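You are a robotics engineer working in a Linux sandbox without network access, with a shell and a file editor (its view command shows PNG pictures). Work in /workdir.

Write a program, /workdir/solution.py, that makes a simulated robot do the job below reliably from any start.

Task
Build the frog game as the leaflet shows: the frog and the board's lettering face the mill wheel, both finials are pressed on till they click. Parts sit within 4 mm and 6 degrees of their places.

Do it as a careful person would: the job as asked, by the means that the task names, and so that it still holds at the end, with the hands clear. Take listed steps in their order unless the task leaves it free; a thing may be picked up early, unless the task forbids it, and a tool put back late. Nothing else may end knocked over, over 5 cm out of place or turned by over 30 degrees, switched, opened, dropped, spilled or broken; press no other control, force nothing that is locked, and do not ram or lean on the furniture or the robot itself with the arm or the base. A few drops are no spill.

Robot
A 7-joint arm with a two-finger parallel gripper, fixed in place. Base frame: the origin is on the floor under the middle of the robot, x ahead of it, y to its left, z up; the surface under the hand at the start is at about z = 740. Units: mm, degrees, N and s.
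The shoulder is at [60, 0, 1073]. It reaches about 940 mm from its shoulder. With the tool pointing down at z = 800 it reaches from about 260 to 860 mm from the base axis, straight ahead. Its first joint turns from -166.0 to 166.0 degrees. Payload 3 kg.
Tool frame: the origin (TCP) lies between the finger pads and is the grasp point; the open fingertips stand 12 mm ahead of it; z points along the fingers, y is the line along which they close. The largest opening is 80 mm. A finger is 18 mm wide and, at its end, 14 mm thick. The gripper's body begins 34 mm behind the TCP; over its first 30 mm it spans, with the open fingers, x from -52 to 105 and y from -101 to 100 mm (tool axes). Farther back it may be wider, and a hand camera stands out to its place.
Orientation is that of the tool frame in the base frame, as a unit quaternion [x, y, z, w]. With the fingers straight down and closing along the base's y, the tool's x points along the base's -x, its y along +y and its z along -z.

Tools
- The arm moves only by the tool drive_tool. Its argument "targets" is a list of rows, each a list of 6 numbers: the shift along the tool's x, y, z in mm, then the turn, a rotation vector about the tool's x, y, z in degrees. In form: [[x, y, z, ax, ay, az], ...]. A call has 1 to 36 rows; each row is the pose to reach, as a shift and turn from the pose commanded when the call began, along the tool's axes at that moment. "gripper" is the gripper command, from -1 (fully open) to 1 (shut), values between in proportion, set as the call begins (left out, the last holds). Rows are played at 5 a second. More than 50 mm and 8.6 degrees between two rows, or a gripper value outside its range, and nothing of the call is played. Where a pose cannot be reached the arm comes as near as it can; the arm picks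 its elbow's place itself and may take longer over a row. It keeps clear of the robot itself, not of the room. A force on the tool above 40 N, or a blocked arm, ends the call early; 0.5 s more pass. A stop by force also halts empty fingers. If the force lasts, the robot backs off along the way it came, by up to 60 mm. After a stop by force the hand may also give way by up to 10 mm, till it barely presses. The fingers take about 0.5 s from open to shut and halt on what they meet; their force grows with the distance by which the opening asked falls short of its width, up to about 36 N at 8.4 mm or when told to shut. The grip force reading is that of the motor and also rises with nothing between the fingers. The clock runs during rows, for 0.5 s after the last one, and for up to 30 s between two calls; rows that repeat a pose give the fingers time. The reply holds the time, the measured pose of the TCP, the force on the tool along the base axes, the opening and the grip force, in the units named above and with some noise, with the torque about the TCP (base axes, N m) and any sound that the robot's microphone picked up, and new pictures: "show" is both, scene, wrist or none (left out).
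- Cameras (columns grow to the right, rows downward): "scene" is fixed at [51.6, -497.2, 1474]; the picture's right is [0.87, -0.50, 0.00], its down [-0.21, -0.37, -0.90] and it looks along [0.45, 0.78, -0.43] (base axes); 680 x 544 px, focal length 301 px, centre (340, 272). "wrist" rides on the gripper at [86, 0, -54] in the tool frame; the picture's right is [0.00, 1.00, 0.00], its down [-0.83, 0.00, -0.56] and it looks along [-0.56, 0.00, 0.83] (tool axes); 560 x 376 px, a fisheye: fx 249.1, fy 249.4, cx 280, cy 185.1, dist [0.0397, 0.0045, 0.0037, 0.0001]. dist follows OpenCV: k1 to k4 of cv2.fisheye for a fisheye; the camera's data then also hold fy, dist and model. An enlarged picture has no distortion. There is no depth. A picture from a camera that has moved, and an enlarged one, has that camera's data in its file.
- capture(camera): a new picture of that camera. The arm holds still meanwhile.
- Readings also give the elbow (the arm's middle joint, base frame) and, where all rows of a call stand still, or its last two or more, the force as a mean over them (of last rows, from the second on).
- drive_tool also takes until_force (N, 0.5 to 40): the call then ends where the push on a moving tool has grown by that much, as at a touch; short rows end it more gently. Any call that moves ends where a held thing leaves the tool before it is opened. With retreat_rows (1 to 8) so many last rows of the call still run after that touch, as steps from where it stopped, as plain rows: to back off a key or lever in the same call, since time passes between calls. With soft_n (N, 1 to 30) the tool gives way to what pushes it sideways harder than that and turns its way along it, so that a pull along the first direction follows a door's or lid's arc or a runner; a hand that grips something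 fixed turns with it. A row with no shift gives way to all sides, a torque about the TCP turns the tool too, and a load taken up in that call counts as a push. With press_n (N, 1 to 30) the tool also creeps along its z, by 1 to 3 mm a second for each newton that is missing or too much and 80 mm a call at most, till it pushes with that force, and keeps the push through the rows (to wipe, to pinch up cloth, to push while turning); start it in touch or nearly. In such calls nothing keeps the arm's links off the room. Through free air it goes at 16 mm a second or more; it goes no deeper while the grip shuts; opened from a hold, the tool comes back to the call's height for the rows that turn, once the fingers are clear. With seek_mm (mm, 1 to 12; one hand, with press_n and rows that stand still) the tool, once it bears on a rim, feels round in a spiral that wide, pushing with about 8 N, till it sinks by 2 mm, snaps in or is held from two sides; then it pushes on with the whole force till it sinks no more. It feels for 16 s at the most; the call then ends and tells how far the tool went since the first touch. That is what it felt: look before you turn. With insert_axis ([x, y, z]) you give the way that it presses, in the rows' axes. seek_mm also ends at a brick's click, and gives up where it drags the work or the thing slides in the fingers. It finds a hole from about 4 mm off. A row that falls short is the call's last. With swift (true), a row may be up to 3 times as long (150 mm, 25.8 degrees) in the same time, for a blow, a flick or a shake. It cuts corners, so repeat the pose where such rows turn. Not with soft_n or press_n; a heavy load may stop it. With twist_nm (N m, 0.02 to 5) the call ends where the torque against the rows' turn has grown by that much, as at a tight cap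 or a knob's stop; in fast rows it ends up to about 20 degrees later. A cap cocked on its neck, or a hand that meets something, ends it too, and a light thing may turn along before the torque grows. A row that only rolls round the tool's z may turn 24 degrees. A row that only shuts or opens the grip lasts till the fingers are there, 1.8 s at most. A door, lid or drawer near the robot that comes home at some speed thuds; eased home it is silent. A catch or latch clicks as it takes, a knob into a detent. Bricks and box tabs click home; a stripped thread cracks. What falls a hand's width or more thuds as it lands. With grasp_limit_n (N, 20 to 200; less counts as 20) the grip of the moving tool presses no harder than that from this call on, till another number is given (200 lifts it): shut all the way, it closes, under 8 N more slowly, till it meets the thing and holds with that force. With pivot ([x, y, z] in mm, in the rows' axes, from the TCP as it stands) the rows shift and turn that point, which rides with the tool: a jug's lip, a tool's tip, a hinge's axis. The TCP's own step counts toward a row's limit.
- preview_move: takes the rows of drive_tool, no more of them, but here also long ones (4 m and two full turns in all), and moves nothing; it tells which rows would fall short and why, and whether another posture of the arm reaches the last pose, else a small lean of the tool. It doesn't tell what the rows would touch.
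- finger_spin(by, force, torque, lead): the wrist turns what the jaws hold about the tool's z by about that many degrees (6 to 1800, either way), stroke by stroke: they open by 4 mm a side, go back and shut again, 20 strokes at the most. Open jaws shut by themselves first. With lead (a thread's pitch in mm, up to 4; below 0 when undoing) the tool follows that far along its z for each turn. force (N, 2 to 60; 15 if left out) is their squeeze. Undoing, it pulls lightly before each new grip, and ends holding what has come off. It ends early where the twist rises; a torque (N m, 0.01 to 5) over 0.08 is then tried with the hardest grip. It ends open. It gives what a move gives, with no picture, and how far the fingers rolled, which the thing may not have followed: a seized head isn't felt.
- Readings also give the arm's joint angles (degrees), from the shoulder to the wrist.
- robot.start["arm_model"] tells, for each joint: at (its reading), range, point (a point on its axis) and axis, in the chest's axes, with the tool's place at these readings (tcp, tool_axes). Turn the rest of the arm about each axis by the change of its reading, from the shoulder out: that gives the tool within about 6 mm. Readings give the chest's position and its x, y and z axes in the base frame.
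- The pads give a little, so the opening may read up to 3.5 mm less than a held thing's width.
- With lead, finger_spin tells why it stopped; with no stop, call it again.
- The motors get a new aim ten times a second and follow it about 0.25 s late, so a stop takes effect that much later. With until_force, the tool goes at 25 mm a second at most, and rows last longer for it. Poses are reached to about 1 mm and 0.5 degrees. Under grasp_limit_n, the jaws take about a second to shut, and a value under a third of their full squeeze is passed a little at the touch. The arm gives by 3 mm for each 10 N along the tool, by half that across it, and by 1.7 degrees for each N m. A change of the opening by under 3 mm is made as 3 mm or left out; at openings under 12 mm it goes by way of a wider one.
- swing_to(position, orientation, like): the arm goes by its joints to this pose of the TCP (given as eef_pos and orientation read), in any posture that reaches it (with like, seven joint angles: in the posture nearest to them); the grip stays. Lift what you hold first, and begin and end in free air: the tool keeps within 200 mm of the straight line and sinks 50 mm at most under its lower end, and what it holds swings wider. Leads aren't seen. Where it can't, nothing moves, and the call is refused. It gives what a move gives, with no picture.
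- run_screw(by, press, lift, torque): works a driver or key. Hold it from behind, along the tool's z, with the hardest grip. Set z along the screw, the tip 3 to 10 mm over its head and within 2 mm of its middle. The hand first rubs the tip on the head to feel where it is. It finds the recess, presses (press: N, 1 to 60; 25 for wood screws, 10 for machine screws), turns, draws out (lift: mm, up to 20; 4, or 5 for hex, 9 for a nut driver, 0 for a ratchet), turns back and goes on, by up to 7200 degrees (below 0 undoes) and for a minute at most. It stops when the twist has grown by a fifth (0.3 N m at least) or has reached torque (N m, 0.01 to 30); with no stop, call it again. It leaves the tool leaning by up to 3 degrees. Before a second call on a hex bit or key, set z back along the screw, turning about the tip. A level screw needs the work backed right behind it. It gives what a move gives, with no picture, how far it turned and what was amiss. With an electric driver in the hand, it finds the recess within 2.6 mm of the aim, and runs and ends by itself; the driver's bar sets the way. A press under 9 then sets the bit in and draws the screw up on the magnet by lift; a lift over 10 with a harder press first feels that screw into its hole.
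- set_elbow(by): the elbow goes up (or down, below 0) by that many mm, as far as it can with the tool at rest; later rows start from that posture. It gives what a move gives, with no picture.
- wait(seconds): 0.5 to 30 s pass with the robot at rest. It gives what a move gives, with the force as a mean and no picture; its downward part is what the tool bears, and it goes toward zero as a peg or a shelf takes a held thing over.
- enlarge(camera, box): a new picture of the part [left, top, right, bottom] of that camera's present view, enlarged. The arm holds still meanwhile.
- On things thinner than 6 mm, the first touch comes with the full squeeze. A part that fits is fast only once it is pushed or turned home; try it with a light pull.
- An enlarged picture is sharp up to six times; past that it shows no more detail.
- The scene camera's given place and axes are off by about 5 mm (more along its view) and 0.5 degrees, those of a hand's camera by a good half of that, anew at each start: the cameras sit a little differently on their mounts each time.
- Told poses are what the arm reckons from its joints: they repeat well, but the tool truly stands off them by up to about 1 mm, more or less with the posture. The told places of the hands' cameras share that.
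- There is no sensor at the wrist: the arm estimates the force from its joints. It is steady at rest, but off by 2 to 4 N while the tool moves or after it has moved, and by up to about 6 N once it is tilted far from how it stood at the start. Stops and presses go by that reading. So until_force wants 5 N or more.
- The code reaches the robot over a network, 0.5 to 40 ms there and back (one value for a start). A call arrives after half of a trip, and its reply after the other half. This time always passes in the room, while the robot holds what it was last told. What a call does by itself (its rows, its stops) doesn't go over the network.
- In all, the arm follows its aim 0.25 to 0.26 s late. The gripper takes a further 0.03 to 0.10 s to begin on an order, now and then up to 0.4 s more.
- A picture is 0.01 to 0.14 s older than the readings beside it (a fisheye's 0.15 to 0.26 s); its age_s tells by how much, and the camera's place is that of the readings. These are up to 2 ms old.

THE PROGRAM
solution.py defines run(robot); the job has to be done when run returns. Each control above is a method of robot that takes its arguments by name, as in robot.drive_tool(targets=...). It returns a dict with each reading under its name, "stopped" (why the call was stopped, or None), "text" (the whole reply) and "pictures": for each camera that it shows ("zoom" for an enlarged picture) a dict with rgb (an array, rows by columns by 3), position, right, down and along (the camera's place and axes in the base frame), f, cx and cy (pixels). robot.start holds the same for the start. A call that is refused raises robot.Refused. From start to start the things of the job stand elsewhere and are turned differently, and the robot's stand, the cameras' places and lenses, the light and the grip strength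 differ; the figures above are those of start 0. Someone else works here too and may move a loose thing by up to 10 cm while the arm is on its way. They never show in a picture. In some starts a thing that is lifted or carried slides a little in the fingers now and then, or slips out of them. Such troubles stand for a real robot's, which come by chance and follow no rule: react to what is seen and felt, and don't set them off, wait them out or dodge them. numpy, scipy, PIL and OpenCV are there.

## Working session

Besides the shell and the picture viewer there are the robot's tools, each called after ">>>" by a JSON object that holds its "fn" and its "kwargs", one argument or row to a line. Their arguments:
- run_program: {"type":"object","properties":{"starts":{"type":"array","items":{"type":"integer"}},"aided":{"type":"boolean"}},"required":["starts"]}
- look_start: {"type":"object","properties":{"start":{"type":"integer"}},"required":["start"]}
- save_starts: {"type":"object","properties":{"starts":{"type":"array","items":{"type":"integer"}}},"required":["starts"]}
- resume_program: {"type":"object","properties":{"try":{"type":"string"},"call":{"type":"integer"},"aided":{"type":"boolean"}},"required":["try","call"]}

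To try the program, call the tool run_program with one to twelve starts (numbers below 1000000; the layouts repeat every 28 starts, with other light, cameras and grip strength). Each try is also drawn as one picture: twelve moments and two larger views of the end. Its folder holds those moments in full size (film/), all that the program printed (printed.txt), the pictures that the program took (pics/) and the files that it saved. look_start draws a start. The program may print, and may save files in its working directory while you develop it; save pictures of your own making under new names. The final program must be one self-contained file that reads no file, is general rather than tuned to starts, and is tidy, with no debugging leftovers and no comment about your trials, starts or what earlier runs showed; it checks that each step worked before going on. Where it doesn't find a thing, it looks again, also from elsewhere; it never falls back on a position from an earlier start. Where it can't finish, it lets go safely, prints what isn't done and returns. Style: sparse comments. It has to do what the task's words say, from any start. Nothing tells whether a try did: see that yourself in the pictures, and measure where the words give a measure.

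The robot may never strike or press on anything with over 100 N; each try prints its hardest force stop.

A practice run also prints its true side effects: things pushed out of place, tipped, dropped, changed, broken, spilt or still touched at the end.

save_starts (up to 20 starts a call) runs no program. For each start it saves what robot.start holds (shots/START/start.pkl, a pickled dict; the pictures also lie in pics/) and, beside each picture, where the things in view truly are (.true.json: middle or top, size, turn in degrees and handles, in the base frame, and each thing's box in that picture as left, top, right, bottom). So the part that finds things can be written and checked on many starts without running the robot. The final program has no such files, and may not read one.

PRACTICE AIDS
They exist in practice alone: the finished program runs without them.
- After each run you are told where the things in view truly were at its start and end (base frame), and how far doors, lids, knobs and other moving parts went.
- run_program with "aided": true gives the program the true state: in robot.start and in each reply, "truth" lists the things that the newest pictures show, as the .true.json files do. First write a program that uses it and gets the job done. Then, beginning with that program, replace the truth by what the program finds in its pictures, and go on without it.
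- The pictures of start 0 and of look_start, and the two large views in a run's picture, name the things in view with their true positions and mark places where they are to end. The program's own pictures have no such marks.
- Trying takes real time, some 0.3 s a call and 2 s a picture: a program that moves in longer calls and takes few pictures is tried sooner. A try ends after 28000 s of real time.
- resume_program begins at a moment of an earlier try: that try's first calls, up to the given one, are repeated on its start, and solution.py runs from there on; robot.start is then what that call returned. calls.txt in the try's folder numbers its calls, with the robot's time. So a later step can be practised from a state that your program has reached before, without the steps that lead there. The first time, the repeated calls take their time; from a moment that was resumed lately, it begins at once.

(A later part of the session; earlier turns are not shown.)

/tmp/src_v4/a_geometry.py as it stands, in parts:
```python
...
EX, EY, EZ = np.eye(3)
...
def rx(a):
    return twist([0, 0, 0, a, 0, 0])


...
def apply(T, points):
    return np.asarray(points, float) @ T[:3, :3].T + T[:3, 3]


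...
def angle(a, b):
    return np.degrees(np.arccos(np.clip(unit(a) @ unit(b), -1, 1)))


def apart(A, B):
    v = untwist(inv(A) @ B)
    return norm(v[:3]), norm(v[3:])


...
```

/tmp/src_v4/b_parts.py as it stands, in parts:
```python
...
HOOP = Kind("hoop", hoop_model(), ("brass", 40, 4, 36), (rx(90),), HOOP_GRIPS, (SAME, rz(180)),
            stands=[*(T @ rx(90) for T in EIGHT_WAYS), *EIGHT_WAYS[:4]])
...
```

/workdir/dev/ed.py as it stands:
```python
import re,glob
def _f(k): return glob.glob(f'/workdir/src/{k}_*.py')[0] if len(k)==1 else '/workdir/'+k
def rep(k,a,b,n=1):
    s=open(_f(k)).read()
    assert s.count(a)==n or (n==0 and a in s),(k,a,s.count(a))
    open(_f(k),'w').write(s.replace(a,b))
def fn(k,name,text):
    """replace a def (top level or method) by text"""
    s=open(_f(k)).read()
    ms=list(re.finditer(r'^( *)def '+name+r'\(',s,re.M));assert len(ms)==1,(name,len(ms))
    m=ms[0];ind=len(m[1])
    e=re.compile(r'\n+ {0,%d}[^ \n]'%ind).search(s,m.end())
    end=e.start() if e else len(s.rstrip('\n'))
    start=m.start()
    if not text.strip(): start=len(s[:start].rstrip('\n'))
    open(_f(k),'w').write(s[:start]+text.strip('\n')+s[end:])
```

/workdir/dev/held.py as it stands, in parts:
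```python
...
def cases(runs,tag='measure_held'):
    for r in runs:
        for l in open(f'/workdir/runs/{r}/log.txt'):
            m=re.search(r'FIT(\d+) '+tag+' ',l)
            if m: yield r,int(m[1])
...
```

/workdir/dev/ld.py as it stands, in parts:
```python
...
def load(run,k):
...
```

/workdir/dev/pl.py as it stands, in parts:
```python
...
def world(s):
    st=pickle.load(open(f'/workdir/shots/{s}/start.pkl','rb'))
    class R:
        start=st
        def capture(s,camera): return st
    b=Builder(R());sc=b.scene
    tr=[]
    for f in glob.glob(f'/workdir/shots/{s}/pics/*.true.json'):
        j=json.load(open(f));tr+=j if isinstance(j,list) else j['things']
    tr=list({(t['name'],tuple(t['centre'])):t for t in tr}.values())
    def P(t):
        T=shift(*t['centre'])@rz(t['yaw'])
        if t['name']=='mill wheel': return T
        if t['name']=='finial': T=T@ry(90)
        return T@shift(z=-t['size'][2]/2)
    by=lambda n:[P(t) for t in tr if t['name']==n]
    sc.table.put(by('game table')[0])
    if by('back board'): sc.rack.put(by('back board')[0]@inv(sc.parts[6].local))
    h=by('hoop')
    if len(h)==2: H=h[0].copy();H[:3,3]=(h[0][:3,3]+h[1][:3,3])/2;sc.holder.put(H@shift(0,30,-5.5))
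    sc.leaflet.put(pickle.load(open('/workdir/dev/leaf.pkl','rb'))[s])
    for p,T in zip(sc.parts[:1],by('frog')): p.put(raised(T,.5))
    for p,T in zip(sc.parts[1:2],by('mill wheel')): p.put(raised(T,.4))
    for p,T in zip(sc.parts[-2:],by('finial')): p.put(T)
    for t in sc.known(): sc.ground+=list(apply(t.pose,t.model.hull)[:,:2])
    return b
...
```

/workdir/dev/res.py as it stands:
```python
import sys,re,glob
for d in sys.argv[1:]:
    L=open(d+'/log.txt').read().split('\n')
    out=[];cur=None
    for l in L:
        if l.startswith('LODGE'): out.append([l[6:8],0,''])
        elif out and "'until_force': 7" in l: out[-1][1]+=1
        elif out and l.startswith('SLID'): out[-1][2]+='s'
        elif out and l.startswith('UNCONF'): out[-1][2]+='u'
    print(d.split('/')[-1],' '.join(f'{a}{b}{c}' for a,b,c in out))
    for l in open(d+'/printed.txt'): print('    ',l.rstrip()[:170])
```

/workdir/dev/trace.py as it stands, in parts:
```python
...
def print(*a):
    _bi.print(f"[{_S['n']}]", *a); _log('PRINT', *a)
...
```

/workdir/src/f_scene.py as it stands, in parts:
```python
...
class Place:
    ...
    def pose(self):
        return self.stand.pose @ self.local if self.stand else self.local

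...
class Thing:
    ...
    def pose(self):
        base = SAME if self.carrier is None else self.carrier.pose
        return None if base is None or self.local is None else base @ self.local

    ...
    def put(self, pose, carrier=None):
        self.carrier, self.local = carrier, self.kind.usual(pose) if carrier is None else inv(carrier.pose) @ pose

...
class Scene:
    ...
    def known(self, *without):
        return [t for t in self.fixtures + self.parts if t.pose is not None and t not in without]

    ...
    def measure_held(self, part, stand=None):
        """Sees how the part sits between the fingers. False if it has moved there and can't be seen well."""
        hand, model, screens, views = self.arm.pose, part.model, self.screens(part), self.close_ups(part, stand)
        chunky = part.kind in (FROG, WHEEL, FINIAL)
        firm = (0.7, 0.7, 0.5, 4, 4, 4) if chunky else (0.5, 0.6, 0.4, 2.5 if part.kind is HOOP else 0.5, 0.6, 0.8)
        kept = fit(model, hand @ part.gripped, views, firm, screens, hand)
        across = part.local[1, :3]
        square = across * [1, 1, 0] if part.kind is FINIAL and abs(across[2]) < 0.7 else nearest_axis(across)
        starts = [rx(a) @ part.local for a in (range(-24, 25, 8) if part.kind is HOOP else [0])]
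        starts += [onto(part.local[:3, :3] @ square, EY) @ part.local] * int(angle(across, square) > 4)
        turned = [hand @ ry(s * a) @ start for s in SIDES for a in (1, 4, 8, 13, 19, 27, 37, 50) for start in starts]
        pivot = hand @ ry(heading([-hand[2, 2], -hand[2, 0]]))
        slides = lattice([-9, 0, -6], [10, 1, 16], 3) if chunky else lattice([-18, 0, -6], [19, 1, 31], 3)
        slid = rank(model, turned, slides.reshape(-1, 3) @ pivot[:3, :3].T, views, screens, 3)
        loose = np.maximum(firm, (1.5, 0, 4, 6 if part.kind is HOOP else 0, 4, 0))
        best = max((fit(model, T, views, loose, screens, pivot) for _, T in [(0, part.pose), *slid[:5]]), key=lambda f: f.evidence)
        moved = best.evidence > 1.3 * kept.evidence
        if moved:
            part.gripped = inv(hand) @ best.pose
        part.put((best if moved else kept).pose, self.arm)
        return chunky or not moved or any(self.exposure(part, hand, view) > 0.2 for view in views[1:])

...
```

>>> {"fn": "run_program", "kwargs": {
  "starts": [70,80,81,82,83,84,85,86,87,88],
  "aided": true
}}

```text
start 70: the program ran to its end; ended at 691 s after 539 calls; force stops 0; side effects: none; picture: runs/031_start70/film.png
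truly, at the start (base frame, mm): game table middle [389.0, 677.0, 791.0], turned 128.0 degrees; corner post middle [611.0, 567.0, 808.0], turned -41.0 degrees; hoop middle [582.0, 520.0, 779.0], turned -41.0 degrees; corner post middle [656.0, 528.0, 808.0], turned -41.0 degrees; hoop middle [650.0, 460.0, 779.0], turned -41.0 degrees; back board middle [73.0, 861.0, 807.0], turned 33.0 degrees; side board middle [101.0, 818.0, 794.0], turned -57.0 degrees; side board middle [130.0, 774.0, 794.0], turned -57.0 degrees; frog middle [501.0, 460.0, 777.0], turned -117.0 degrees; mill wheel middle [713.0, 277.0, 754.0], turned -60.0 degrees; finial middle [610.0, 356.0, 754.0], turned -102.0 degrees; finial middle [440.0, 404.0, 754.0], turned 151.0 degrees; post holder middle [636.0, 512.0, 751.0], turned -41.0 degrees
truly, at the end (base frame, mm): game table middle [389.0, 677.0, 791.0], turned 128.0 degrees; corner post middle [397.0, 516.0, 853.0], turned 38.0 degrees; hoop middle [384.0, 773.0, 823.0], turned -52.0 degrees; corner post middle [236.0, 725.0, 853.0], turned -53.0 degrees; hoop middle [481.0, 646.0, 823.0], turned 128.0 degrees; back board middle [316.0, 620.0, 869.0], turned 128.0 degrees; side board middle [310.0, 782.0, 856.0], turned 128.0 degrees; side board middle [469.0, 572.0, 856.0], turned 127.0 degrees; frog middle [358.0, 653.0, 847.0], turned 127.0 degrees; mill wheel middle [433.0, 710.0, 833.0], turned -53.0 degrees; finial middle [397.0, 516.0, 923.0], turned -52.0 degrees; finial middle [236.0, 725.0, 923.0], turned -74.0 degrees; leaflet middle [648.0, 779.0, 873.0], turned -48.0 degrees; post holder middle [636.0, 512.0, 751.0], turned -41.0 degrees
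[539] The frog game is built.
[539] end 692s real 832s cpu 131s

start 80: the program ran to its end; ended at 671 s after 550 calls; force stops 0; side effects: none; picture: runs/031_start80/film.png
truly, at the start (base frame, mm): game table middle [436.0, 538.0, 791.0], turned -37.0 degrees; corner post middle [686.0, 472.0, 808.0], turned -40.0 degrees; hoop middle [658.0, 424.0, 779.0], turned -40.0 degrees; corner post middle [732.0, 433.0, 808.0], turned -40.0 degrees; hoop middle [726.0, 365.0, 779.0], turned -40.0 degrees; back board middle [165.0, 733.0, 807.0], turned 54.0 degrees; side board middle [208.0, 703.0, 794.0], turned -36.0 degrees; side board middle [250.0, 672.0, 794.0], turned -36.0 degrees; frog middle [576.0, 221.0, 777.0], turned -74.0 degrees; mill wheel middle [780.0, 204.0, 754.0], turned 118.0 degrees; finial middle [688.0, 164.0, 754.0], turned -110.0 degrees; finial middle [651.0, 295.0, 754.0], turned 130.0 degrees
truly, at the end (base frame, mm): game table middle [436.0, 538.0, 791.0], turned -37.0 degrees; corner post middle [385.0, 691.0, 853.0], turned -127.0 degrees; hoop middle [339.0, 542.0, 823.0], turned -37.0 degrees; corner post middle [597.0, 534.0, 853.0], turned 55.0 degrees; hoop middle [467.0, 447.0, 823.0], turned -37.0 degrees; back board middle [490.0, 612.0, 869.0], turned -37.0 degrees; side board middle [542.0, 459.0, 856.0], turned -37.0 degrees; side board middle [330.0, 617.0, 856.0], turned -36.0 degrees; frog middle [458.0, 569.0, 847.0], turned -36.0 degrees; mill wheel middle [404.0, 494.0, 833.0], turned -37.0 degrees; finial middle [385.0, 691.0, 923.0], turned -156.0 degrees; finial middle [597.0, 534.0, 923.0], turned -65.0 degrees; leaflet middle [588.0, 800.0, 873.0], turned -60.0 degrees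; board rack middle [208.0, 703.0, 753.0], turned -36.0 degrees; post holder middle [712.0, 417.0, 751.0], turned -40.0 degrees
[84] mill wheel: it is not where it was
[98] mill wheel: the fingers did not close on it
[115] mill wheel: it slipped out of the fingers
[550] The frog game is built.
[550] end 671s real 781s cpu 91s

start 81: the program ran to its end; ended at 553 s after 485 calls; force stops 0; side effects: none; picture: runs/031_start81/film.png
truly, at the start (base frame, mm): game table middle [443.0, 479.0, 791.0], turned -142.0 degrees; corner post middle [669.0, 428.0, 808.0], turned -52.0 degrees; hoop middle [632.0, 386.0, 779.0], turned -52.0 degrees; corner post middle [706.0, 380.0, 808.0], turned -52.0 degrees; hoop middle [687.0, 315.0, 779.0], turned -52.0 degrees; back board middle [236.0, 685.0, 807.0], turned 16.0 degrees; side board middle [250.0, 635.0, 794.0], turned -74.0 degrees; side board middle [265.0, 585.0, 794.0], turned -74.0 degrees; frog middle [569.0, 287.0, 777.0], turned -56.0 degrees; mill wheel middle [707.0, 157.0, 754.0], turned -78.0 degrees; finial middle [764.0, 99.0, 754.0], turned -99.0 degrees; finial middle [768.0, 254.0, 754.0], turned 111.0 degrees
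truly, at the end (base frame, mm): game table middle [443.0, 479.0, 791.0], turned -142.0 degrees; corner post middle [604.0, 489.0, 853.0], turned -51.0 degrees; hoop middle [472.0, 570.0, 823.0], turned -142.0 degrees; corner post middle [397.0, 325.0, 853.0], turned -52.0 degrees; hoop middle [347.0, 472.0, 823.0], turned 39.0 degrees; back board middle [500.0, 407.0, 869.0], turned -142.0 degrees; side board middle [339.0, 397.0, 856.0], turned -142.0 degrees; side board middle [546.0, 561.0, 856.0], turned -142.0 degrees; frog middle [467.0, 449.0, 847.0], turned -142.0 degrees; mill wheel middle [409.0, 521.0, 833.0], turned -142.0 degrees; finial middle [604.0, 489.0, 923.0], turned -114.0 degrees; finial middle [397.0, 325.0, 923.0], turned 9.0 degrees; board rack middle [250.0, 635.0, 753.0], turned -74.0 degrees; post holder middle [683.0, 369.0, 751.0], turned -52.0 degrees; leaflet middle [681.0, 738.0, 873.0], turned -43.0 degrees
[89] mill wheel: the fingers did not close on it
[485] The frog game is built.
[485] end 553s real 689s cpu 78s

start 82: the program ran to its end; ended at 739 s after 577 calls; force stops 0; side effects: none; picture: runs/031_start82/film.png
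truly, at the start (base frame, mm): game table middle [695.0, 2.0, 791.0], turned -81.0 degrees; corner post middle [831.0, -250.0, 808.0], turned -104.0 degrees; hoop middle [775.0, -246.0, 779.0], turned -104.0 degrees; corner post middle [816.0, -308.0, 808.0], turned -104.0 degrees; hoop middle [753.0, -334.0, 779.0], turned -104.0 degrees; back board middle [764.0, 320.0, 807.0], turned -2.0 degrees; side board middle [762.0, 268.0, 794.0], turned -92.0 degrees; side board middle [760.0, 216.0, 794.0], turned -92.0 degrees; frog middle [579.0, -218.0, 777.0], turned -20.0 degrees; mill wheel middle [674.0, -382.0, 754.0], turned 88.0 degrees; finial middle [668.0, -264.0, 754.0], turned 80.0 degrees; finial middle [609.0, -324.0, 754.0], turned 11.0 degrees
truly, at the end (base frame, mm): game table middle [695.0, 2.0, 791.0], turned -81.0 degrees; corner post middle [765.0, 147.0, 853.0], turned 99.0 degrees; hoop middle [629.0, 73.0, 823.0], turned 99.0 degrees; corner post middle [807.0, -113.0, 853.0], turned -81.0 degrees; hoop middle [655.0, -86.0, 823.0], turned 99.0 degrees; back board middle [786.0, 18.0, 869.0], turned -81.0 degrees; side board middle [716.0, -128.0, 856.0], turned -81.0 degrees; side board middle [674.0, 133.0, 856.0], turned -81.0 degrees; frog middle [734.0, 8.0, 847.0], turned -81.0 degrees; mill wheel middle [642.0, -6.0, 833.0], turned 99.0 degrees; finial middle [807.0, -113.0, 923.0], turned -148.0 degrees; finial middle [765.0, 147.0, 923.0], turned -125.0 degrees; leaflet middle [1012.0, -116.0, 873.0], turned -95.0 degrees; board rack middle [762.0, 269.0, 753.0], turned -92.0 degrees
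[577] The frog game is built.
[577] end 739s real 903s cpu 155s

start 83: the program ran to its end; ended at 1658 s after 1262 calls; force stops 0; side effects: none; picture: runs/031_start83/film.png
truly, at the start (base frame, mm): game table middle [356.0, 536.0, 791.0], turned -35.0 degrees; corner post middle [613.0, 464.0, 808.0], turned -29.0 degrees; hoop middle [595.0, 411.0, 779.0], turned -29.0 degrees; corner post middle [665.0, 435.0, 808.0], turned -29.0 degrees; hoop middle [674.0, 367.0, 779.0], turned -29.0 degrees; back board middle [101.0, 769.0, 807.0], turned 40.0 degrees; side board middle [134.0, 729.0, 794.0], turned -50.0 degrees; side board middle [168.0, 689.0, 794.0], turned -50.0 degrees; frog middle [716.0, 235.0, 777.0], turned -157.0 degrees; mill wheel middle [625.0, 184.0, 754.0], turned -115.0 degrees; finial middle [479.0, 263.0, 754.0], turned -154.0 degrees; finial middle [614.0, 276.0, 754.0], turned -163.0 degrees
truly, at the end (base frame, mm): game table middle [356.0, 536.0, 791.0], turned -35.0 degrees; corner post middle [355.0, 791.0, 751.0], turned 18.0 degrees; hoop middle [259.0, 538.0, 823.0], turned -35.0 degrees; corner post middle [496.0, 548.0, 821.0], turned 56.0 degrees; hoop middle [391.0, 446.0, 823.0], turned 145.0 degrees; back board middle [497.0, 353.0, 846.0], turned -34.0 degrees; side board middle [134.0, 729.0, 794.0], turned -50.0 degrees; side board middle [168.0, 689.0, 794.0], turned -50.0 degrees; frog middle [378.0, 568.0, 847.0], turned -35.0 degrees; mill wheel middle [324.0, 492.0, 833.0], turned -35.0 degrees; finial middle [479.0, 263.0, 754.0], turned -154.0 degrees; finial middle [614.0, 276.0, 754.0], turned -163.0 degrees; post holder middle [649.0, 415.0, 751.0], turned -29.0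 degrees
[409] back board: it doesn't go into its place
[456] back board: it slipped out of the fingers
[585] back board: it doesn't go into its place
[712] back board: it doesn't go into its place
[862] back board: it doesn't go into its place
[989] back board: it doesn't go into its place
[1129] back board: it doesn't go into its place
[1256] back board: it doesn't go into its place
[1262] Not done: back board, side board, side board, finial, finial.
[1262] end 1658s real 2176s cpu 181s

start 84: the program ran to its end; ended at 788 s after 560 calls; force stops 0; side effects: none; picture: runs/031_start84/film.png
truly, at the start (base frame, mm): game table middle [421.0, 500.0, 791.0], turned -126.0 degrees; corner post middle [732.0, 413.0, 808.0], turned -49.0 degrees; hoop middle [696.0, 369.0, 779.0], turned -49.0 degrees; corner post middle [771.0, 367.0, 808.0], turned -49.0 degrees; hoop middle [755.0, 301.0, 779.0], turned -49.0 degrees; back board middle [282.0, 782.0, 807.0], turned 46.0 degrees; side board middle [319.0, 746.0, 794.0], turned -44.0 degrees; side board middle [356.0, 710.0, 794.0], turned -44.0 degrees; frog middle [591.0, 348.0, 777.0], turned 55.0 degrees; mill wheel middle [565.0, 170.0, 754.0], turned 142.0 degrees; finial middle [613.0, 595.0, 754.0], turned -30.0 degrees; finial middle [493.0, 233.0, 754.0], turned -175.0 degrees
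truly, at the end (base frame, mm): game table middle [421.0, 500.0, 791.0], turned -126.0 degrees; corner post middle [573.0, 553.0, 853.0], turned 144.0 degrees; hoop middle [424.0, 597.0, 823.0], turned 54.0 degrees; corner post middle [417.0, 339.0, 853.0], turned -36.0 degrees; hoop middle [330.0, 467.0, 823.0], turned 54.0 degrees; back board middle [495.0, 446.0, 869.0], turned -126.0 degrees; side board middle [342.0, 394.0, 856.0], turned -126.0 degrees; side board middle [498.0, 607.0, 856.0], turned -126.0 degrees; frog middle [453.0, 477.0, 847.0], turned -126.0 degrees; mill wheel middle [378.0, 533.0, 833.0], turned -126.0 degrees; finial middle [417.0, 339.0, 923.0], turned -63.0 degrees; finial middle [573.0, 553.0, 923.0], turned -103.0 degrees; leaflet middle [656.0, 749.0, 873.0], turned -45.0 degrees; board rack middle [319.0, 746.0, 753.0], turned -44.0 degrees
[560] The frog game is built.
[560] end 788s real 1057s cpu 280s

start 85: the program ran to its end; ended at 556 s after 489 calls; force stops 0; side effects: none; picture: runs/031_start85/film.png
truly, at the start (base frame, mm): game table middle [343.0, 513.0, 791.0], turned -128.0 degrees; corner post middle [590.0, 433.0, 808.0], turned -36.0 degrees; hoop middle [566.0, 383.0, 779.0], turned -36.0 degrees; corner post middle [638.0, 397.0, 808.0], turned -36.0 degrees; hoop middle [638.0, 329.0, 779.0], turned -36.0 degrees; back board middle [113.0, 746.0, 807.0], turned 56.0 degrees; side board middle [156.0, 717.0, 794.0], turned -34.0 degrees; side board middle [199.0, 688.0, 794.0], turned -34.0 degrees; frog middle [481.0, 317.0, 777.0], turned 13.0 degrees; mill wheel middle [522.0, 153.0, 754.0], turned -160.0 degrees; finial middle [523.0, 253.0, 754.0], turned -115.0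 degrees; finial middle [755.0, 222.0, 754.0], turned -68.0 degrees; board rack middle [156.0, 717.0, 753.0], turned -34.0 degrees
truly, at the end (base frame, mm): game table middle [343.0, 513.0, 791.0], turned -128.0 degrees; corner post middle [497.0, 560.0, 853.0], turned 142.0 degrees; hoop middle [349.0, 609.0, 823.0], turned 52.0 degrees; corner post middle [334.0, 352.0, 853.0], turned -128.0 degrees; hoop middle [252.0, 484.0, 823.0], turned 52.0 degrees; back board middle [415.0, 457.0, 869.0], turned -128.0 degrees; side board middle [262.0, 409.0, 856.0], turned -128.0 degrees; side board middle [425.0, 617.0, 856.0], turned -128.0 degrees; frog middle [374.0, 490.0, 847.0], turned -128.0 degrees; mill wheel middle [300.0, 547.0, 833.0], turned 52.0 degrees; finial middle [334.0, 352.0, 923.0], turned 8.0 degrees; finial middle [497.0, 560.0, 923.0], turned -99.0 degrees; leaflet middle [607.0, 745.0, 873.0], turned -50.0 degrees; board rack middle [156.0, 717.0, 753.0], turned -34.0 degrees; post holder middle [620.0, 380.0, 751.0], turned -36.0 degrees
[489] The frog game is built.
[489] end 556s real 677s cpu 74s

start 86: the program ran to its end; ended at 706 s after 561 calls; force stops 0; side effects: none; picture: runs/031_start86/film.png
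truly, at the start (base frame, mm): game table middle [308.0, 540.0, 791.0], turned -37.0 degrees; corner post middle [617.0, 466.0, 808.0], turned -43.0 degrees; hoop middle [586.0, 420.0, 779.0], turned -43.0 degrees; corner post middle [660.0, 425.0, 808.0], turned -43.0 degrees; hoop middle [652.0, 358.0, 779.0], turned -43.0 degrees; back board middle [153.0, 830.0, 807.0], turned 33.0 degrees; side board middle [181.0, 786.0, 794.0], turned -57.0 degrees; side board middle [209.0, 742.0, 794.0], turned -57.0 degrees; frog middle [459.0, 324.0, 777.0], turned 121.0 degrees; mill wheel middle [586.0, 130.0, 754.0], turned 139.0 degrees; finial middle [626.0, 179.0, 754.0], turned -114.0 degrees; finial middle [477.0, 663.0, 754.0], turned 110.0 degrees
truly, at the end (base frame, mm): game table middle [308.0, 540.0, 791.0], turned -37.0 degrees; corner post middle [259.0, 693.0, 853.0], turned -127.0 degrees; hoop middle [212.0, 546.0, 823.0], turned -38.0 degrees; corner post middle [469.0, 533.0, 853.0], turned -128.0 degrees; hoop middle [339.0, 448.0, 823.0], turned -37.0 degrees; back board middle [363.0, 614.0, 869.0], turned -37.0 degrees; side board middle [413.0, 460.0, 856.0], turned -38.0 degrees; side board middle [203.0, 620.0, 856.0], turned -37.0 degrees; frog middle [333.0, 571.0, 847.0], turned -37.0 degrees; mill wheel middle [276.0, 497.0, 833.0], turned -38.0 degrees; finial middle [469.0, 533.0, 923.0], turned -39.0 degrees; finial middle [259.0, 693.0, 923.0], turned 21.0 degrees; board rack middle [181.0, 786.0, 753.0], turned -57.0 degrees; leaflet middle [569.0, 788.0, 873.0], turned -50.0 degrees
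[457] finial: it slipped out of the fingers
[561] The frog game is built.
[561] end 706s real 831s cpu 119s

start 87: the program ran to its end; ended at 738 s after 576 calls; force stops 0; side effects: none; picture: runs/031_start87/film.png
truly, at the start (base frame, mm): game table middle [464.0, 463.0, 791.0], turned 130.0 degrees; corner post middle [674.0, 353.0, 808.0], turned -47.0 degrees; hoop middle [640.0, 308.0, 779.0], turned -47.0 degrees; corner post middle [715.0, 309.0, 808.0], turned -47.0 degrees; hoop middle [702.0, 242.0, 779.0], turned -47.0 degrees; back board middle [187.0, 725.0, 807.0], turned 47.0 degrees; side board middle [225.0, 689.0, 794.0], turned -43.0 degrees; side board middle [263.0, 653.0, 794.0], turned -43.0 degrees; frog middle [751.0, 132.0, 777.0], turned -70.0 degrees; mill wheel middle [787.0, 426.0, 754.0], turned -10.0 degrees; finial middle [488.0, 182.0, 754.0], turned -1.0 degrees; finial middle [589.0, 255.0, 754.0], turned -47.0 degrees; board rack middle [225.0, 689.0, 753.0], turned -43.0 degrees
truly, at the end (base frame, mm): game table middle [464.0, 463.0, 791.0], turned 130.0 degrees; corner post middle [477.0, 303.0, 853.0], turned 130.0 degrees; hoop middle [557.0, 436.0, 823.0], turned 130.0 degrees; corner post middle [309.0, 507.0, 853.0], turned 130.0 degrees; hoop middle [455.0, 559.0, 823.0], turned -50.0 degrees; back board middle [393.0, 404.0, 869.0], turned 130.0 degrees; side board middle [380.0, 565.0, 856.0], turned 129.0 degrees; side board middle [548.0, 361.0, 856.0], turned 130.0 degrees; frog middle [434.0, 439.0, 847.0], turned 129.0 degrees; mill wheel middle [507.0, 497.0, 833.0], turned 130.0 degrees; finial middle [477.0, 303.0, 923.0], turned -89.0 degrees; finial middle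 [309.0, 507.0, 923.0], turned -7.0 degrees; leaflet middle [600.0, 687.0, 873.0], turned -49.0 degrees; post holder middle [693.0, 296.0, 751.0], turned -47.0 degrees
[130] hoop: it slipped out of the fingers
[399] finial: it slipped out of the fingers
[576] The frog game is built.
[576] end 738s real 808s cpu 115s

start 88: the program ran to its end; ended at 628 s after 542 calls; force stops 0; side effects: none; picture: runs/031_start88/film.png
truly, at the start (base frame, mm): game table middle [297.0, 618.0, 791.0], turned 139.0 degrees; corner post middle [514.0, 499.0, 808.0], turned -20.0 degrees; hoop middle [504.0, 444.0, 779.0], turned -20.0 degrees; corner post middle [570.0, 478.0, 808.0], turned -20.0 degrees; hoop middle [588.0, 413.0, 779.0], turned -20.0 degrees; back board middle [30.0, 825.0, 807.0], turned 40.0 degrees; side board middle [64.0, 785.0, 794.0], turned -50.0 degrees; side board middle [97.0, 746.0, 794.0], turned -50.0 degrees; frog middle [352.0, 372.0, 777.0], turned 138.0 degrees; mill wheel middle [331.0, 296.0, 754.0], turned -43.0 degrees; finial middle [504.0, 314.0, 754.0], turned 152.0 degrees; finial middle [416.0, 227.0, 754.0], turned 120.0 degrees; post holder middle [557.0, 457.0, 751.0], turned -20.0 degrees
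truly, at the end (base frame, mm): game table middle [297.0, 618.0, 791.0], turned 139.0 degrees; corner post middle [337.0, 462.0, 853.0], turned -41.0 degrees; hoop middle [393.0, 606.0, 823.0], turned -41.0 degrees; corner post middle [137.0, 635.0, 853.0], turned -41.0 degrees; hoop middle [272.0, 711.0, 823.0], turned -40.0 degrees; back board middle [238.0, 548.0, 869.0], turned 139.0 degrees; side board middle [198.0, 705.0, 856.0], turned 139.0 degrees; side board middle [398.0, 532.0, 856.0], turned 139.0 degrees; frog middle [271.0, 588.0, 847.0], turned 139.0 degrees; mill wheel middle [333.0, 658.0, 833.0], turned 139.0 degrees; finial middle [337.0, 462.0, 923.0], turned -12.0 degrees; finial middle [137.0, 635.0, 923.0], turned 4.0 degrees; leaflet middle [489.0, 838.0, 873.0], turned -49.0 degrees; board rack middle [64.0, 785.0, 753.0], turned -49.0 degrees; post holder middle [557.0, 457.0, 751.0], turned -20.0 degrees
[163] hoop: it slid in the fingers
[542] The frog game is built.
[542] end 628s real 719s cpu 78s
```

```bash
cd /workdir && python3 dev/res.py runs/031_* | grep -v "^  " ; awk '/^PICK corner/{f=1} f{print} /#365 /{exit}' runs/031_start83/log.txt | grep -v "^  ok\|wait\|swing\|'until_force': 9\|^ROUTE" | sed 's/stopped in row.*pose now lies.*line, as/STOP/; s/array//g' | cut -c1-170 | head -90
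```

```text
031_start70 fr1 mi1 ho1 ho1 co1 co1 ba1 si1 si1 si1 fi1 fi1 fi1
031_start80 fr1 mi1 ho1 ho1 co1 co1 ba1ss si1 si1 fi1 fi1
031_start81 fr1 mi1 ho1 ho1 co1 co1 ba1 si1 si1 fi1 fi1
031_start82 fr1 mi1s ho5s ho1 co1 co1 ba1 si1 si1 fi1s fi1 fi1
031_start83 fr1 mi1 ho1 ho1 co1 co3ssss co1 ba6 ba1 ba1 ba6 ba1s ba6 ba1 ba2s ba6s ba1s ba6sss ba1s ba6ssss ba1s ba7s
031_start84 fr1 mi1 ho1 ho1 fi1 co1 co1 ba1 si1s si2s fi1 fi1 fi1
031_start85 fr1 mi1 ho1 ho1 co1 co1 ba1 si1 si1 fi0 fi1 fi1
031_start86 fr1 mi1 ho1 ho1s fi1 co1 co1s ba1 si1 si1 fi1s fi0 fi1
031_start87 fr1s mi1 ho1 ho1 co1 co1 ba1 si1 si1s fi0 fi1 fi1 fi1
031_start88 fr1 mi2s ho1 ho1 co1 co1 ba1 si1 si1s fi1 fi1
PICK corner post
  #179 236s drive 3 {} [256.6, 535.8, 945.9] F [-0.5, 0.3, -2.3] g 17.8 
  #184 243s drive 2 {'gripper': 0.1} [613.5, 463.0, 899.2] F [-1.6, 1.5, 0.2] g 35.9 
  FIT41 measure_stand stand q=0.94/0.48 n=601 [649. 415. 806.] -29/0 d [-0.1  0.1  0.  -0.  -0.  -0. ] tr 
  FIT42 measure corner post q=0.91/0.48 n=183 [613. 463. 809.] -29/0 d [ 0.1 -0.1  0.  -0.   0.   0. ] tr [ 0.2  0.6 -0.9] -29/0
  settled [-0.12  0.71 -0.01] [ 0.05 -0.12 -0.14] goal [612.82 463.39 843.41] q [  38.   46.    2.   84.   -2.   50. -110.]
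  #191 249s drive 2 {'gripper': 1.0} [612.7, 464.1, 843.5] F [-0.8, 0.7, -0.4] g 21.9 
  #192 251s drive 4 {} [612.2, 463.9, 867.5] F [0.6, -0.3, -2.0] g 21.9 
  FIT43 measure_held corner post q=0.73/0.49 n=187 [612. 464. 833.] -29/0 d [-0.  -0.4 -0.  -0.1 -0.3 -0.1] tr [0.7 0.4 0.1] -29/0
  -> (0.0, ([-0.4,  0.1, 96.9]), ([ 0.,  0., -1.]), ([1., 0., 0.]), 0.0, 'game table', ([299., 687., 791.])) 0.0s
LODGE corner post
  #196 258s drive 20 {} [302.2, 688.1, 939.9] F [-0.4, 2.1, -1.8] g 21.9 
  #199 259s drive 1 {} [299.4, 686.9, 933.0] F [-1.6, 1.1, 0.6] g 21.9 
  FIT44 measure_stand game table q=0.91/0.63 n=543 [355. 535. 791.] -35/0 d [ 0.2 -0.6  0.4  0.   0.  -0. ] tr [ 0.8  0.6 -0.3] -35/0
  FIT45 measure_held corner post q=0.92/0.52 n=191 [298. 686. 899.] -125/1 d [0.4 0.5 0.2 0.  0.6 0.1] tr [ 0.8 -0.5 -0.7] -125/0
  settled [ 0.14 -0.04 21.06] [-0.12  0.31 -0.04] goal [300.36 686.54 888.74] q [76. 42. -8. 81.  6. 57. 12.]
  #208 269s drive 21 {'until_force': 7} [300.2, 686.8, 888.3] F [-0.7, -2.2, 5.2] g 21.9 
  #209 270s drive 2 {'gripper': 0.2} [300.1, 686.5, 888.2] F [-0.9, -1.0, -0.8] g 32.1 
  #210 272s drive 5 {} [299.9, 686.6, 938.2] F [-1.1, 0.2, -0.2] g 32.1 
INSPECT
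  FIT46 confirm corner post q=0.94/0.62 n=187 [299. 686. 855.] -35/0 d [-0.1 -0.   0.6 -0.3  0.   0.1] tr [ 0.9  0.8 -1.7] -125/0
  -> (0.3, ([-0.,  0., 97.]), ([-0.,  0., -1.]), ([-0., -1., -0.]), 36.0, 'game table', ([516., 536., 791.])) 0.2s
PICK corner post
  #214 276s drive 2 {} [299.8, 686.5, 954.8] F [-1.5, 1.5, -2.0] g 32.1 
  #218 280s drive 5 {'gripper': 0.1} [664.6, 434.4, 898.3] F [-0.9, -1.1, 1.4] g 35.9 
  FIT47 measure_stand stand q=0.87/0.46 n=549 [648. 415. 806.] -29/0 d [-0.8 -0.3 -0.1 -0.   0.  -0. ] tr 
  FIT48 measure corner post q=0.94/0.53 n=190 [664. 435. 809.] -29/0 d [-0.   0.   0.   0.   0.   0.1] tr [ 0.6  0.5 -0.8] -29/0
  settled [-0.03  0.52  0.54] [0.39 0.36 0.14] goal [664.43 434.48 843.26] q [ 35.  51.   1.  75.  -1.  54. -25.]
  #225 287s drive 2 {'gripper': 1.0} [664.4, 434.9, 843.8] F [-1.0, 0.0, -1.9] g 21.9 
  #226 288s drive 5 {} [664.3, 434.7, 867.2] F [-0.9, -1.5, -0.5] g 21.9 
  FIT49 measure_held corner post q=0.93/0.58 n=193 [664. 434. 832.] -29/0 d [ 0.1  0.6 -0.1  0.5 -0.   0.2] tr [ 0.   0.6 -0.3] -30/0
  -> (0.0, ([ 0.4,  0.6, 97.4]), ([ 0.  , -0.01, -1.  ]), ([ 0., -1.,  0.]), 0.0, 'game table', ([516., 536., 791.])) 0.0s
LODGE corner post
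  #230 293s drive 13 {} [515.8, 535.9, 939.9] F [0.1, 0.6, -1.7] g 21.3 
  #233 295s drive 1 {} [516.9, 536.8, 934.4] F [-0.2, 1.2, 0.0] g 21.3 
  FIT50 measure_stand game table q=0.80/0.58 n=764 [355. 535. 791.] -35/0 d [-0.   0.   0.1  0.  -0.  -0.1] tr [ 0.8  0.6 -0.4] -35/0
  FIT51 measure_held corner post q=0.42/0.20 n=261 [502. 546. 872.] 55/14 d [ -9.5   0.   28.    0.4 -14.3   0.3] tr [18.7 -7.4  3. ] 55/5
SLID from 0.16 n=191 False
SHOW corner post
  #239 302s drive 20 {} [714.1, 215.3, 1064.9] F [-0.8, -0.1, -0.3] g 21.3 
  FIT52 measure_held corner post q=0.70/0.32 n=430 [ 715.  219. 1007.] -5/4 d [ 1.5  0.1 -5.9  0.1 11.1  0.1] tr [ 3.5 -6.3 -0.6] -4/6
SLID from 0.17 n=470 True
  #243 308s drive 18 {} [518.1, 536.4, 963.8] F [-1.2, 1.7, -0.1] g 21.3 
  #246 310s drive 1 {} [516.7, 535.9, 956.5] F [-0.8, -2.0, -0.6] g 21.3 
  FIT53 measure_stand game table q=0.76/0.56 n=803 [355. 535. 791.] -35/0 d [-0.   0.  -0.1  0.  -0.  -0. ] tr [ 0.8  0.5 -0.4] -35/0
  FIT54 measure_held corner post q=0.38/0.21 n=185 [516. 536. 898.] 55/0 d [-0.2  0.1 -0.1  0.4 -0.  -0. ] tr [ 7.   0.  -0.3] 56/7
  settled [-0.2  -0.8  20.91] [ 0.3  -0.27 -0.06] goal [517.1  535.9  912.09] q [ 36.  37.  18.  88. -17.  58. -86.]
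  #255 317s drive 20 {'until_force': 7} [517.2, 536.9, 931.7] F [-0.5, 1.3, -1.0] g 21.3 STOP far along as the tool got
  #256 318s drive 3 {} [517.1, 535.8, 950.4] F [-1.1, 3.2, 0.2] g 21.3 
SHOW corner post
  #257 323s drive 19 {} [716.0, 216.2, 1063.2] F [-1.6, 1.5, 0.8] g 21.3 
  FIT55 measure_held corner post q=0.69/0.31 n=418 [ 714.  216. 1005.] -5/1 d [ 0.1 -0.   0.  -0.5  0.6 -0.1] tr [ 3.6 -5.2 -0.7] -4/6
  #261 329s drive 18 {} [517.0, 535.5, 963.1] F [-1.5, -1.7, -0.1] g 21.3 
  #264 331s drive 1 {} [516.9, 535.8, 957.3] F [-1.3, 0.3, 1.3] g 21.3 
  FIT56 measure_stand game table q=0.76/0.56 n=809 [355. 535. 791.] -35/0 d [ 0.1  0.1 -0.1  0.  -0.  -0. ] tr [ 0.7  0.5 -0.3] -35/0
  FIT57 measure_held corner post q=0.41/0.22 n=185 [516. 536. 899.] 56/1 d [-0.2  0.1  0.2 -0.  -0.4 -0. ] tr [ 6.3  0.2 -0.7] 56/6
SLID from 0.19 n=185 False
  settled [ 0.11  0.76 21.99] [0.43 0.04 0.28] goal [517.19 535.84 912.21] q [ 36.  37.  18.  88. -17.  58. -86.]
  #273 338s drive 22 {'until_force': 7} [517.0, 535.7, 931.6] F [-0.1, 0.6, 0.8] g 21.3 STOP far along as the tool got
  #274 339s drive 3 {} [517.4, 535.7, 950.7] F [-0.3, -0.3, 0.7] g 21.3 
  #275 340s drive 1 {} [516.6, 536.1, 957.2] F [0.1, -0.1, -0.1] g 21.3 
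  FIT58 measure_stand game table q=0.78/0.57 n=805 [355. 535. 791.] -35/0 d [-0.2 -0.2  0.   0.  -0.   0. ] tr [ 1.   0.6 -0.3] -35/0
  FIT59 measure_held corner post q=0.38/0.21 n=185 [516. 535. 899.] 56/0 d [-0.  -0.  -0.  -0.   0.1 -0. ] tr [6.6 0.5 0.2] 56/6
  settled [ 0.19  0.06 20.75] [-0.21  0.03  0.24] goal [517.71 537.04 912.25] q [ 36.  37.  18.  87. -17.  59. -86.]
  #284 346s drive 20 {'until_force': 7} [517.8, 537.6, 931.4] F [0.6, 1.6, 1.0] g 21.3 STOP far along as the tool got
  #285 348s drive 3 {} [517.8, 537.2, 951.1] F [-1.1, 0.3, -2.7] g 21.3 
  #286 348s drive 1 {} [516.3, 535.7, 957.6] F [-0.3, 0.0, -0.5] g 21.3 
  FIT60 measure_stand game table q=0.76/0.56 n=809 [355. 536. 791.] -35/0 d [ 0.   0.4 -0.1  0.   0.  -0. ] tr [ 0.8  0.3 -0.2] -35/0
  FIT61 measure_held corner post q=0.57/0.36 n=185 [511. 539. 899.] 56/9 d [ 2.5 -0.4  0.8  0.  -8.5 -0.1] tr [10.9 -4.3  0.3] 56/6
SLID from 0.23 n=182 False
  -> (0.0, ([  0.2,   2.2, 121.4]), ([-0.  , -0.2 , -0.98]), ([ 0., -1.,  0.]), 0.0, 'game table', ([516., 536., 791.])) 0.0s
LODGE corner post
  #292 352s drive 2 {} [514.8, 536.8, 963.4] F [-0.4, -0.5, -0.2] g 21.3 
  #295 353s drive 1 {} [513.7, 537.6, 957.4] F [-0.4, 1.5, 0.2] g 21.3 
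  FIT62 measure_stand game table q=0.76/0.55 n=775 [355. 536. 791.] -35/0 d [ 0.1 -0.1  0.2 -0.  -0.   0. ] tr [ 0.7  0.5 -0.5] -35/0
  FIT63 measure_held corner post q=0.60/0.38 n=186 [515. 536. 899.] 55/0 d [-0.   0.1 -0.  -0.1  0.  -0.1] tr [10.5 -4.   1.4] 56/14
  settled [ 0.14  0.02 21.08] [-0.28  0.12  0.27] goal [514.76 537.08 912.72] q [ 40.  36.  16.  88. -24.  59. -80.]
  #304 363s drive 21 {'until_force': 7} [514.9, 537.7, 912.0] F [0.5, 1.0, -1.8] g 21.1 STOP far along as the tool got
  #305 364s drive 2 {'gripper': 0.22} [514.4, 536.9, 911.9] F [-0.6, 0.2, -0.3] g 31.1 
  #306 366s drive 5 {} [514.6, 536.5, 966.7] F [-0.1, 0.8, -0.6] g 31.1 
INSPECT
  FIT64 confirm corner post q=0.50/0.33 n=192 [517. 537. 854.] -35/3 d [ 0.9  1.2  0.1  2.  -1.8 -0.2] tr [-23.3  18.  -32.9] 55/90
READ_BOARD back board
  -> (0.3, ([ 0.,  0., 99.]), ([-0.,  0., -1.]), ([ 1., -0., -0.]), 22.0, 'game table', ([408., 611., 811.])) 0.2s
PICK back board
  #315 375s drive 5 {'gripper': 0.45} [98.2, 768.6, 902.7] F [-0.2, -0.4, -2.9] g 22.1 
  FIT65 measure_stand stand q=0.83/0.52 n=1036 [134. 729. 803.] -50/0 d [ 1.1  1.1  0.4  0.  -0.  -0. ] tr 
  FIT66 measure back board q=0.96/0.61 n=183 [101. 769. 807.] 41/0 d [ 0.1  0.1  0.  -0.  -0.   0.1] tr [ 0.3  0.1 -0.3] 40/0
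  settled [ 0.24 -0.31  0.72] [-0.26  0.11  0.26] goal [100.66 768.91 847.28] q [  85.   57.    4.   64.   -4.   60. -132.]
  #322 382s drive 2 {'gripper': 1.0} [100.4, 769.0, 848.1] F [-0.2, 1.8, 1.4] g 8.1 
```

```bash
cd /workdir && cat dev/held.py; grep -h "confirm" runs/03[01]_*/log.txt | sed -E 's/.*confirm (.*) q=[0-9.]+\/([0-9.]+) n=([0-9]+).*/\1,\2,\3/' | python3 -c "
import sys,numpy as np,collections
D=collections.defaultdict(list)
for l in sys.stdin:
    a,b,c=l.strip().split(',');D[a].append(float(b))
for k,v in D.items(): print(k,len(v),np.percentile(v,[0,2,10,25,50,90]).round(2))"; for r in 80 81; do grep -B8 "not close" runs/031_start$r/log.txt | grep "FIT\|gripper" | cut -c1-170; grep -A1 "ROUTE mill" runs/031_start$r/log.txt | grep -e "->" | sed 's/array//g'| cut -c1-150; done
```

```text
from ld import *
import re
def cases(runs,tag='measure_held'):
    for r in runs:
        for l in open(f'/workdir/runs/{r}/log.txt'):
            m=re.search(r'FIT(\d+) '+tag+' ',l)
            if m: yield r,int(m[1])
def foot(kind,A,B):
    m=kind.model;P=m.hull[m.hull[:,2]<m.low[2]+1.6] if kind is not WHEEL else np.array([[30.,0,0],[-30,0,0]])
    if kind is FINIAL: P=np.zeros((1,3))
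    return abs(apply(inv(A)@B,P)-P).max(0)
if __name__=='__main__':
  for r,k in cases(sys.argv[1:]):
    d=load(r,k);kind=KIND[d['name']];m=kind.model
    firm=(2, 1, 2, 6, 6, 6) if kind in (FROG, WHEEL, FINIAL) else (1, 0.5, 0.5, 0.5, 2, 0.5)
    a=fit(m,d['guess'],d['views'],firm,d['screens'],d['T'])
    y=d['T'][:3,1];x=unit(np.cross(y,-EZ));P=frame(d['T'][:3,3],np.c_[x,y,np.cross(x,y)])
    b=fit(m,d['guess'],d['views'],(1,.5,4,8 if kind is HOOP else firm[3],8,firm[5]),d['screens'],P)
    print(r[-2:],k,d['name'][:5],'%.2f %.2f | %.2f %.2f'%(a.quality,a.merit,b.quality,b.merit),foot(kind,d['guess'],a.pose).round(1),foot(kind,a.pose,b.pose).round(1))
frog 38 [0.38 0.39 0.42 0.47 0.5  0.55]
mill wheel 38 [0.45 0.47 0.53 0.55 0.6  0.69]
hoop 78 [0.29 0.3  0.37 0.4  0.45 0.54]
corner post 76 [0.33 0.45 0.54 0.59 0.65 0.75]
back board 37 [0.45 0.48 0.55 0.58 0.63 0.68]
side board 73 [0.5  0.53 0.68 0.74 0.77 0.85]
finial 72 [0.43 0.44 0.47 0.52 0.55 0.6 ]
  FIT26 measure mill wheel q=0.79/0.62 n=145 [729. 192. 754.] -62/0 d [ 0.5  0.3 -0.  -0.  -0.  -0.1] tr [-0.3  0.2  0.2] 118/0
  #97 135s drive 2 {'gripper': 1.0} [730.2, 191.8, 779.8] F [-1.1, -0.1, 6.0] g 3.5 
  #98 136s drive 2 {'gripper': -0.1} [730.2, 191.9, 779.8] F [-0.1, 1.5, 0.5] g 44.5 
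  -> (0.9, ([ 0. ,  0. , 16.5]), ([-0.,  0., -1.]), ([ 1., -0., -0.]), 42.0, 'game table', ([404., 494., 831.])) 0.4s
  -> (4.2, ([-0. , -0. , 21.5]), ([-0.  , -0.19, -0.98]), ([ 1., -0., -0.]), 44.2, 'game table', ([404., 494., 831.])) 0.4s
  -> (4.2, ([ 0. , -0. , 21.5]), ([-0.  , -0.19, -0.98]), ([ 1., -0., -0.]), 44.2, 'game table', ([404., 494., 831.])) 0.4s
  -> (4.0, ([ 0. , -0. , 21.5]), ([-0.  , -0.19, -0.98]), ([ 1., -0., -0.]), 44.2, 'game table', ([404., 494., 831.])) 0.3s
  -> (2.3, ([ 0. ,  0. , 16.5]), ([ 0.,  0., -1.]), ([-1., -0., -0.]), 42.0, 'game table', ([404., 494., 831.])) 0.3s
  -> (0.3, ([-0.6, -0.3, 16.9]), ([-0.01,  0.01, -1.  ]), ([-1.,  0.,  0.]), 0.0, 'game table', ([404., 494., 831.])) 0.0s
  FIT24 measure mill wheel q=0.94/0.66 n=146 [707. 158. 755.] -78/0 d [-0.5 -1.  -0.  -0.  -0.  -0.2] tr [ 0.1 -0.8 -0.8] -78/0
  #88 118s drive 2 {'gripper': 1.0} [707.3, 157.8, 771.4] F [0.7, 0.5, -0.6] g 0.0 
  #89 119s drive 2 {'gripper': -0.05} [707.3, 157.8, 771.4] F [0.7, 0.4, -0.7] g 41.9 
  -> (0.9, ([ 0. ,  0. , 16.5]), ([-0., -0., -1.]), ([ 1., -0., -0.]), 42.0, 'game table', ([409., 522., 833.])) 0.4s
  -> (0.9, ([ 0. ,  0. , 16.5]), ([-0., -0., -1.]), ([ 1., -0., -0.]), 42.0, 'game table', ([409., 522., 833.])) 0.4s
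  -> (0.9, ([-0. , -0. , 16.5]), ([ 0.,  0., -1.]), ([-1., -0., -0.]), 42.0, 'game table', ([409., 522., 833.])) 0.3s
  -> (0.3, ([-0.8, -0. , 16. ]), ([-0.  ,  0.02, -1.  ]), ([-1.,  0.,  0.]), 0.0, 'game table', ([409., 522., 833.])) 0.0s
```

```bash
cd /workdir && cat > dev/mh.py <<'EOF'
from pl import *
from held import cases
W={}
def one(r,k):
    d=load(r,k)
    b=W.get(r) or W.setdefault(r,world(int(r.split('start')[1])%28));sc=b.scene
    for t,(n,T) in zip(sc.fixtures+sc.parts,d['things']): t.carrier=None;t.local=T
    p=min((p for p in sc.known() if p.name==d['name']),key=lambda p:apart(p.pose,d['pose'])[0])
    b.arm.pose=d['T'];p.put(d['guess'],b.arm)
    slid=np.allclose(d['T']@d['gripped'],d['pose']);p.gripped=p.local if slid else d['gripped']
    sc.close_ups=lambda *a:d['views']
    t=time.time();ok=sc.measure_held(p);t=time.time()-t
    T=[t for t in d['truth'] if t['name']==p.name]
    if not T: return
    tr=min(T,key=lambda t:norm(t['centre']-p.middle))
    e0,e1=tr['centre']-apply(d['pose'],p.model.middle),tr['centre']-p.middle
    return p.name,e0,e1,(angle(d['pose'][:3,2],EZ),angle(p.pose[:3,2],EZ),tr.get('tilt')),t,ok
if __name__=='__main__':
    n=0;tt=0
    for r,k in cases([x.split('/')[-1] for x in sys.argv[1:]]):
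        if r.endswith('83') and k>70: continue
        o=one(r,k)
        if not o: continue
        n+=1;tt+=o[4]
        if norm(o[1]-o[2])>1 or norm(o[2])>3.5: print(r[-2:],k,o[0],o[1].round(1),o[2].round(1),np.round(o[3]),o[5],flush=True)
    print(n,tt/n)
EOF
cat > /tmp/e.py <<'EOF'
import sys;sys.path.insert(0,'/workdir/dev')
from ed import *
rep('f','''        starts = [rx(a) @ part.local for a in (range(-24, 25, 8) if part.kind is HOOP else [0])]
''','''        rolls = {"hoop": range(-24, 25, 8), "corner post": (-8, -4, 0, 4, 8)}.get(part.name, [0])
        starts = [rx(a) @ part.local for a in rolls]
''')
rep('f','''(1.5, 0, 4, 6 if part.kind is HOOP else 0, 4, 0)''','''(1.5, 0, 4, min(max(rolls), 6), 4, 0)''')
EOF
python3 /tmp/e.py; cd dev; (timeout 570 python3 mh.py ../runs/031_start8[0-3] >/tmp/o1 2>&1 &) ; timeout 570 python3 mh.py ../runs/031_start8[4-8]; cat /tmp/o1
```

```text
84 76 side board [-0.2 -1.  -3.9] [-0.2 -1.  -3.9] [2. 2. 1.] True
88 49 hoop [-9.7  4.5 11.2] [-9.8  4.4 11.4] [8. 8. 1.] True
126 0.6081266573497227
80 68 back board [-6.3  4.7  2.3] [-6.3  4.7  2.3] [7. 7. 0.] False
82 45 hoop [-0.6 -0.6 -4.8] [-0.6 -0.5 -4.7] [1. 1. 2.] False
82 47 hoop [-1.1 -0.9 -4.3] [-1.1 -0.9 -4.3] [2. 2. 1.] True
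82 48 hoop [ 0.1 -1.1 -4.6] [ 0.1 -1.1 -4.4] [1. 1. 1.] True
82 50 hoop [-1.3 -1.2 -4.8] [-1.3 -1.2 -4.8] [0. 0. 1.] True
82 52 hoop [-0.3 -0.5 -4. ] [-0.3 -0.5 -4. ] [1. 1. 1.] True
82 54 hoop [-0.6 -0.5 -4.2] [-0.6 -0.4 -4.2] [0. 0. 1.] True
82 55 hoop [-0.1 -1.2 -4.7] [-0.1 -1.2 -4.3] [1. 1. 1.] True
82 57 hoop [-1.6 -1.2 -0.4] [-1.2 -0.2 -4.4] [2. 1. 1.] True
83 51 corner post [18.7 -7.4  3. ] [  5.2  -2.  -11.3] [14. 14.  5.] False
83 52 corner post [ 3.5 -6.3 -0.6] [ 0.2 -1.6  0.3] [4. 5. 6.] True
83 54 corner post [ 7.   0.  -0.3] [-0.7  0.4  0.9] [0. 6. 7.] False
83 55 corner post [ 3.6 -5.2 -0.7] [ 0.4 -0.9 -0.3] [1. 7. 6.] True
83 57 corner post [ 6.3  0.2 -0.7] [-0.6  0.4  1. ] [1. 5. 6.] False
83 59 corner post [6.6 0.5 0.2] [0.1 0.6 2. ] [0. 5. 6.] False
83 61 corner post [10.9 -4.3  0.3] [-0.6  0.4  1.3] [9. 5. 6.] False
83 63 corner post [10.5 -4.   1.4] [-2.   1.4 -1.1] [ 0. 12. 14.] False
98 0.7006637174255994
```

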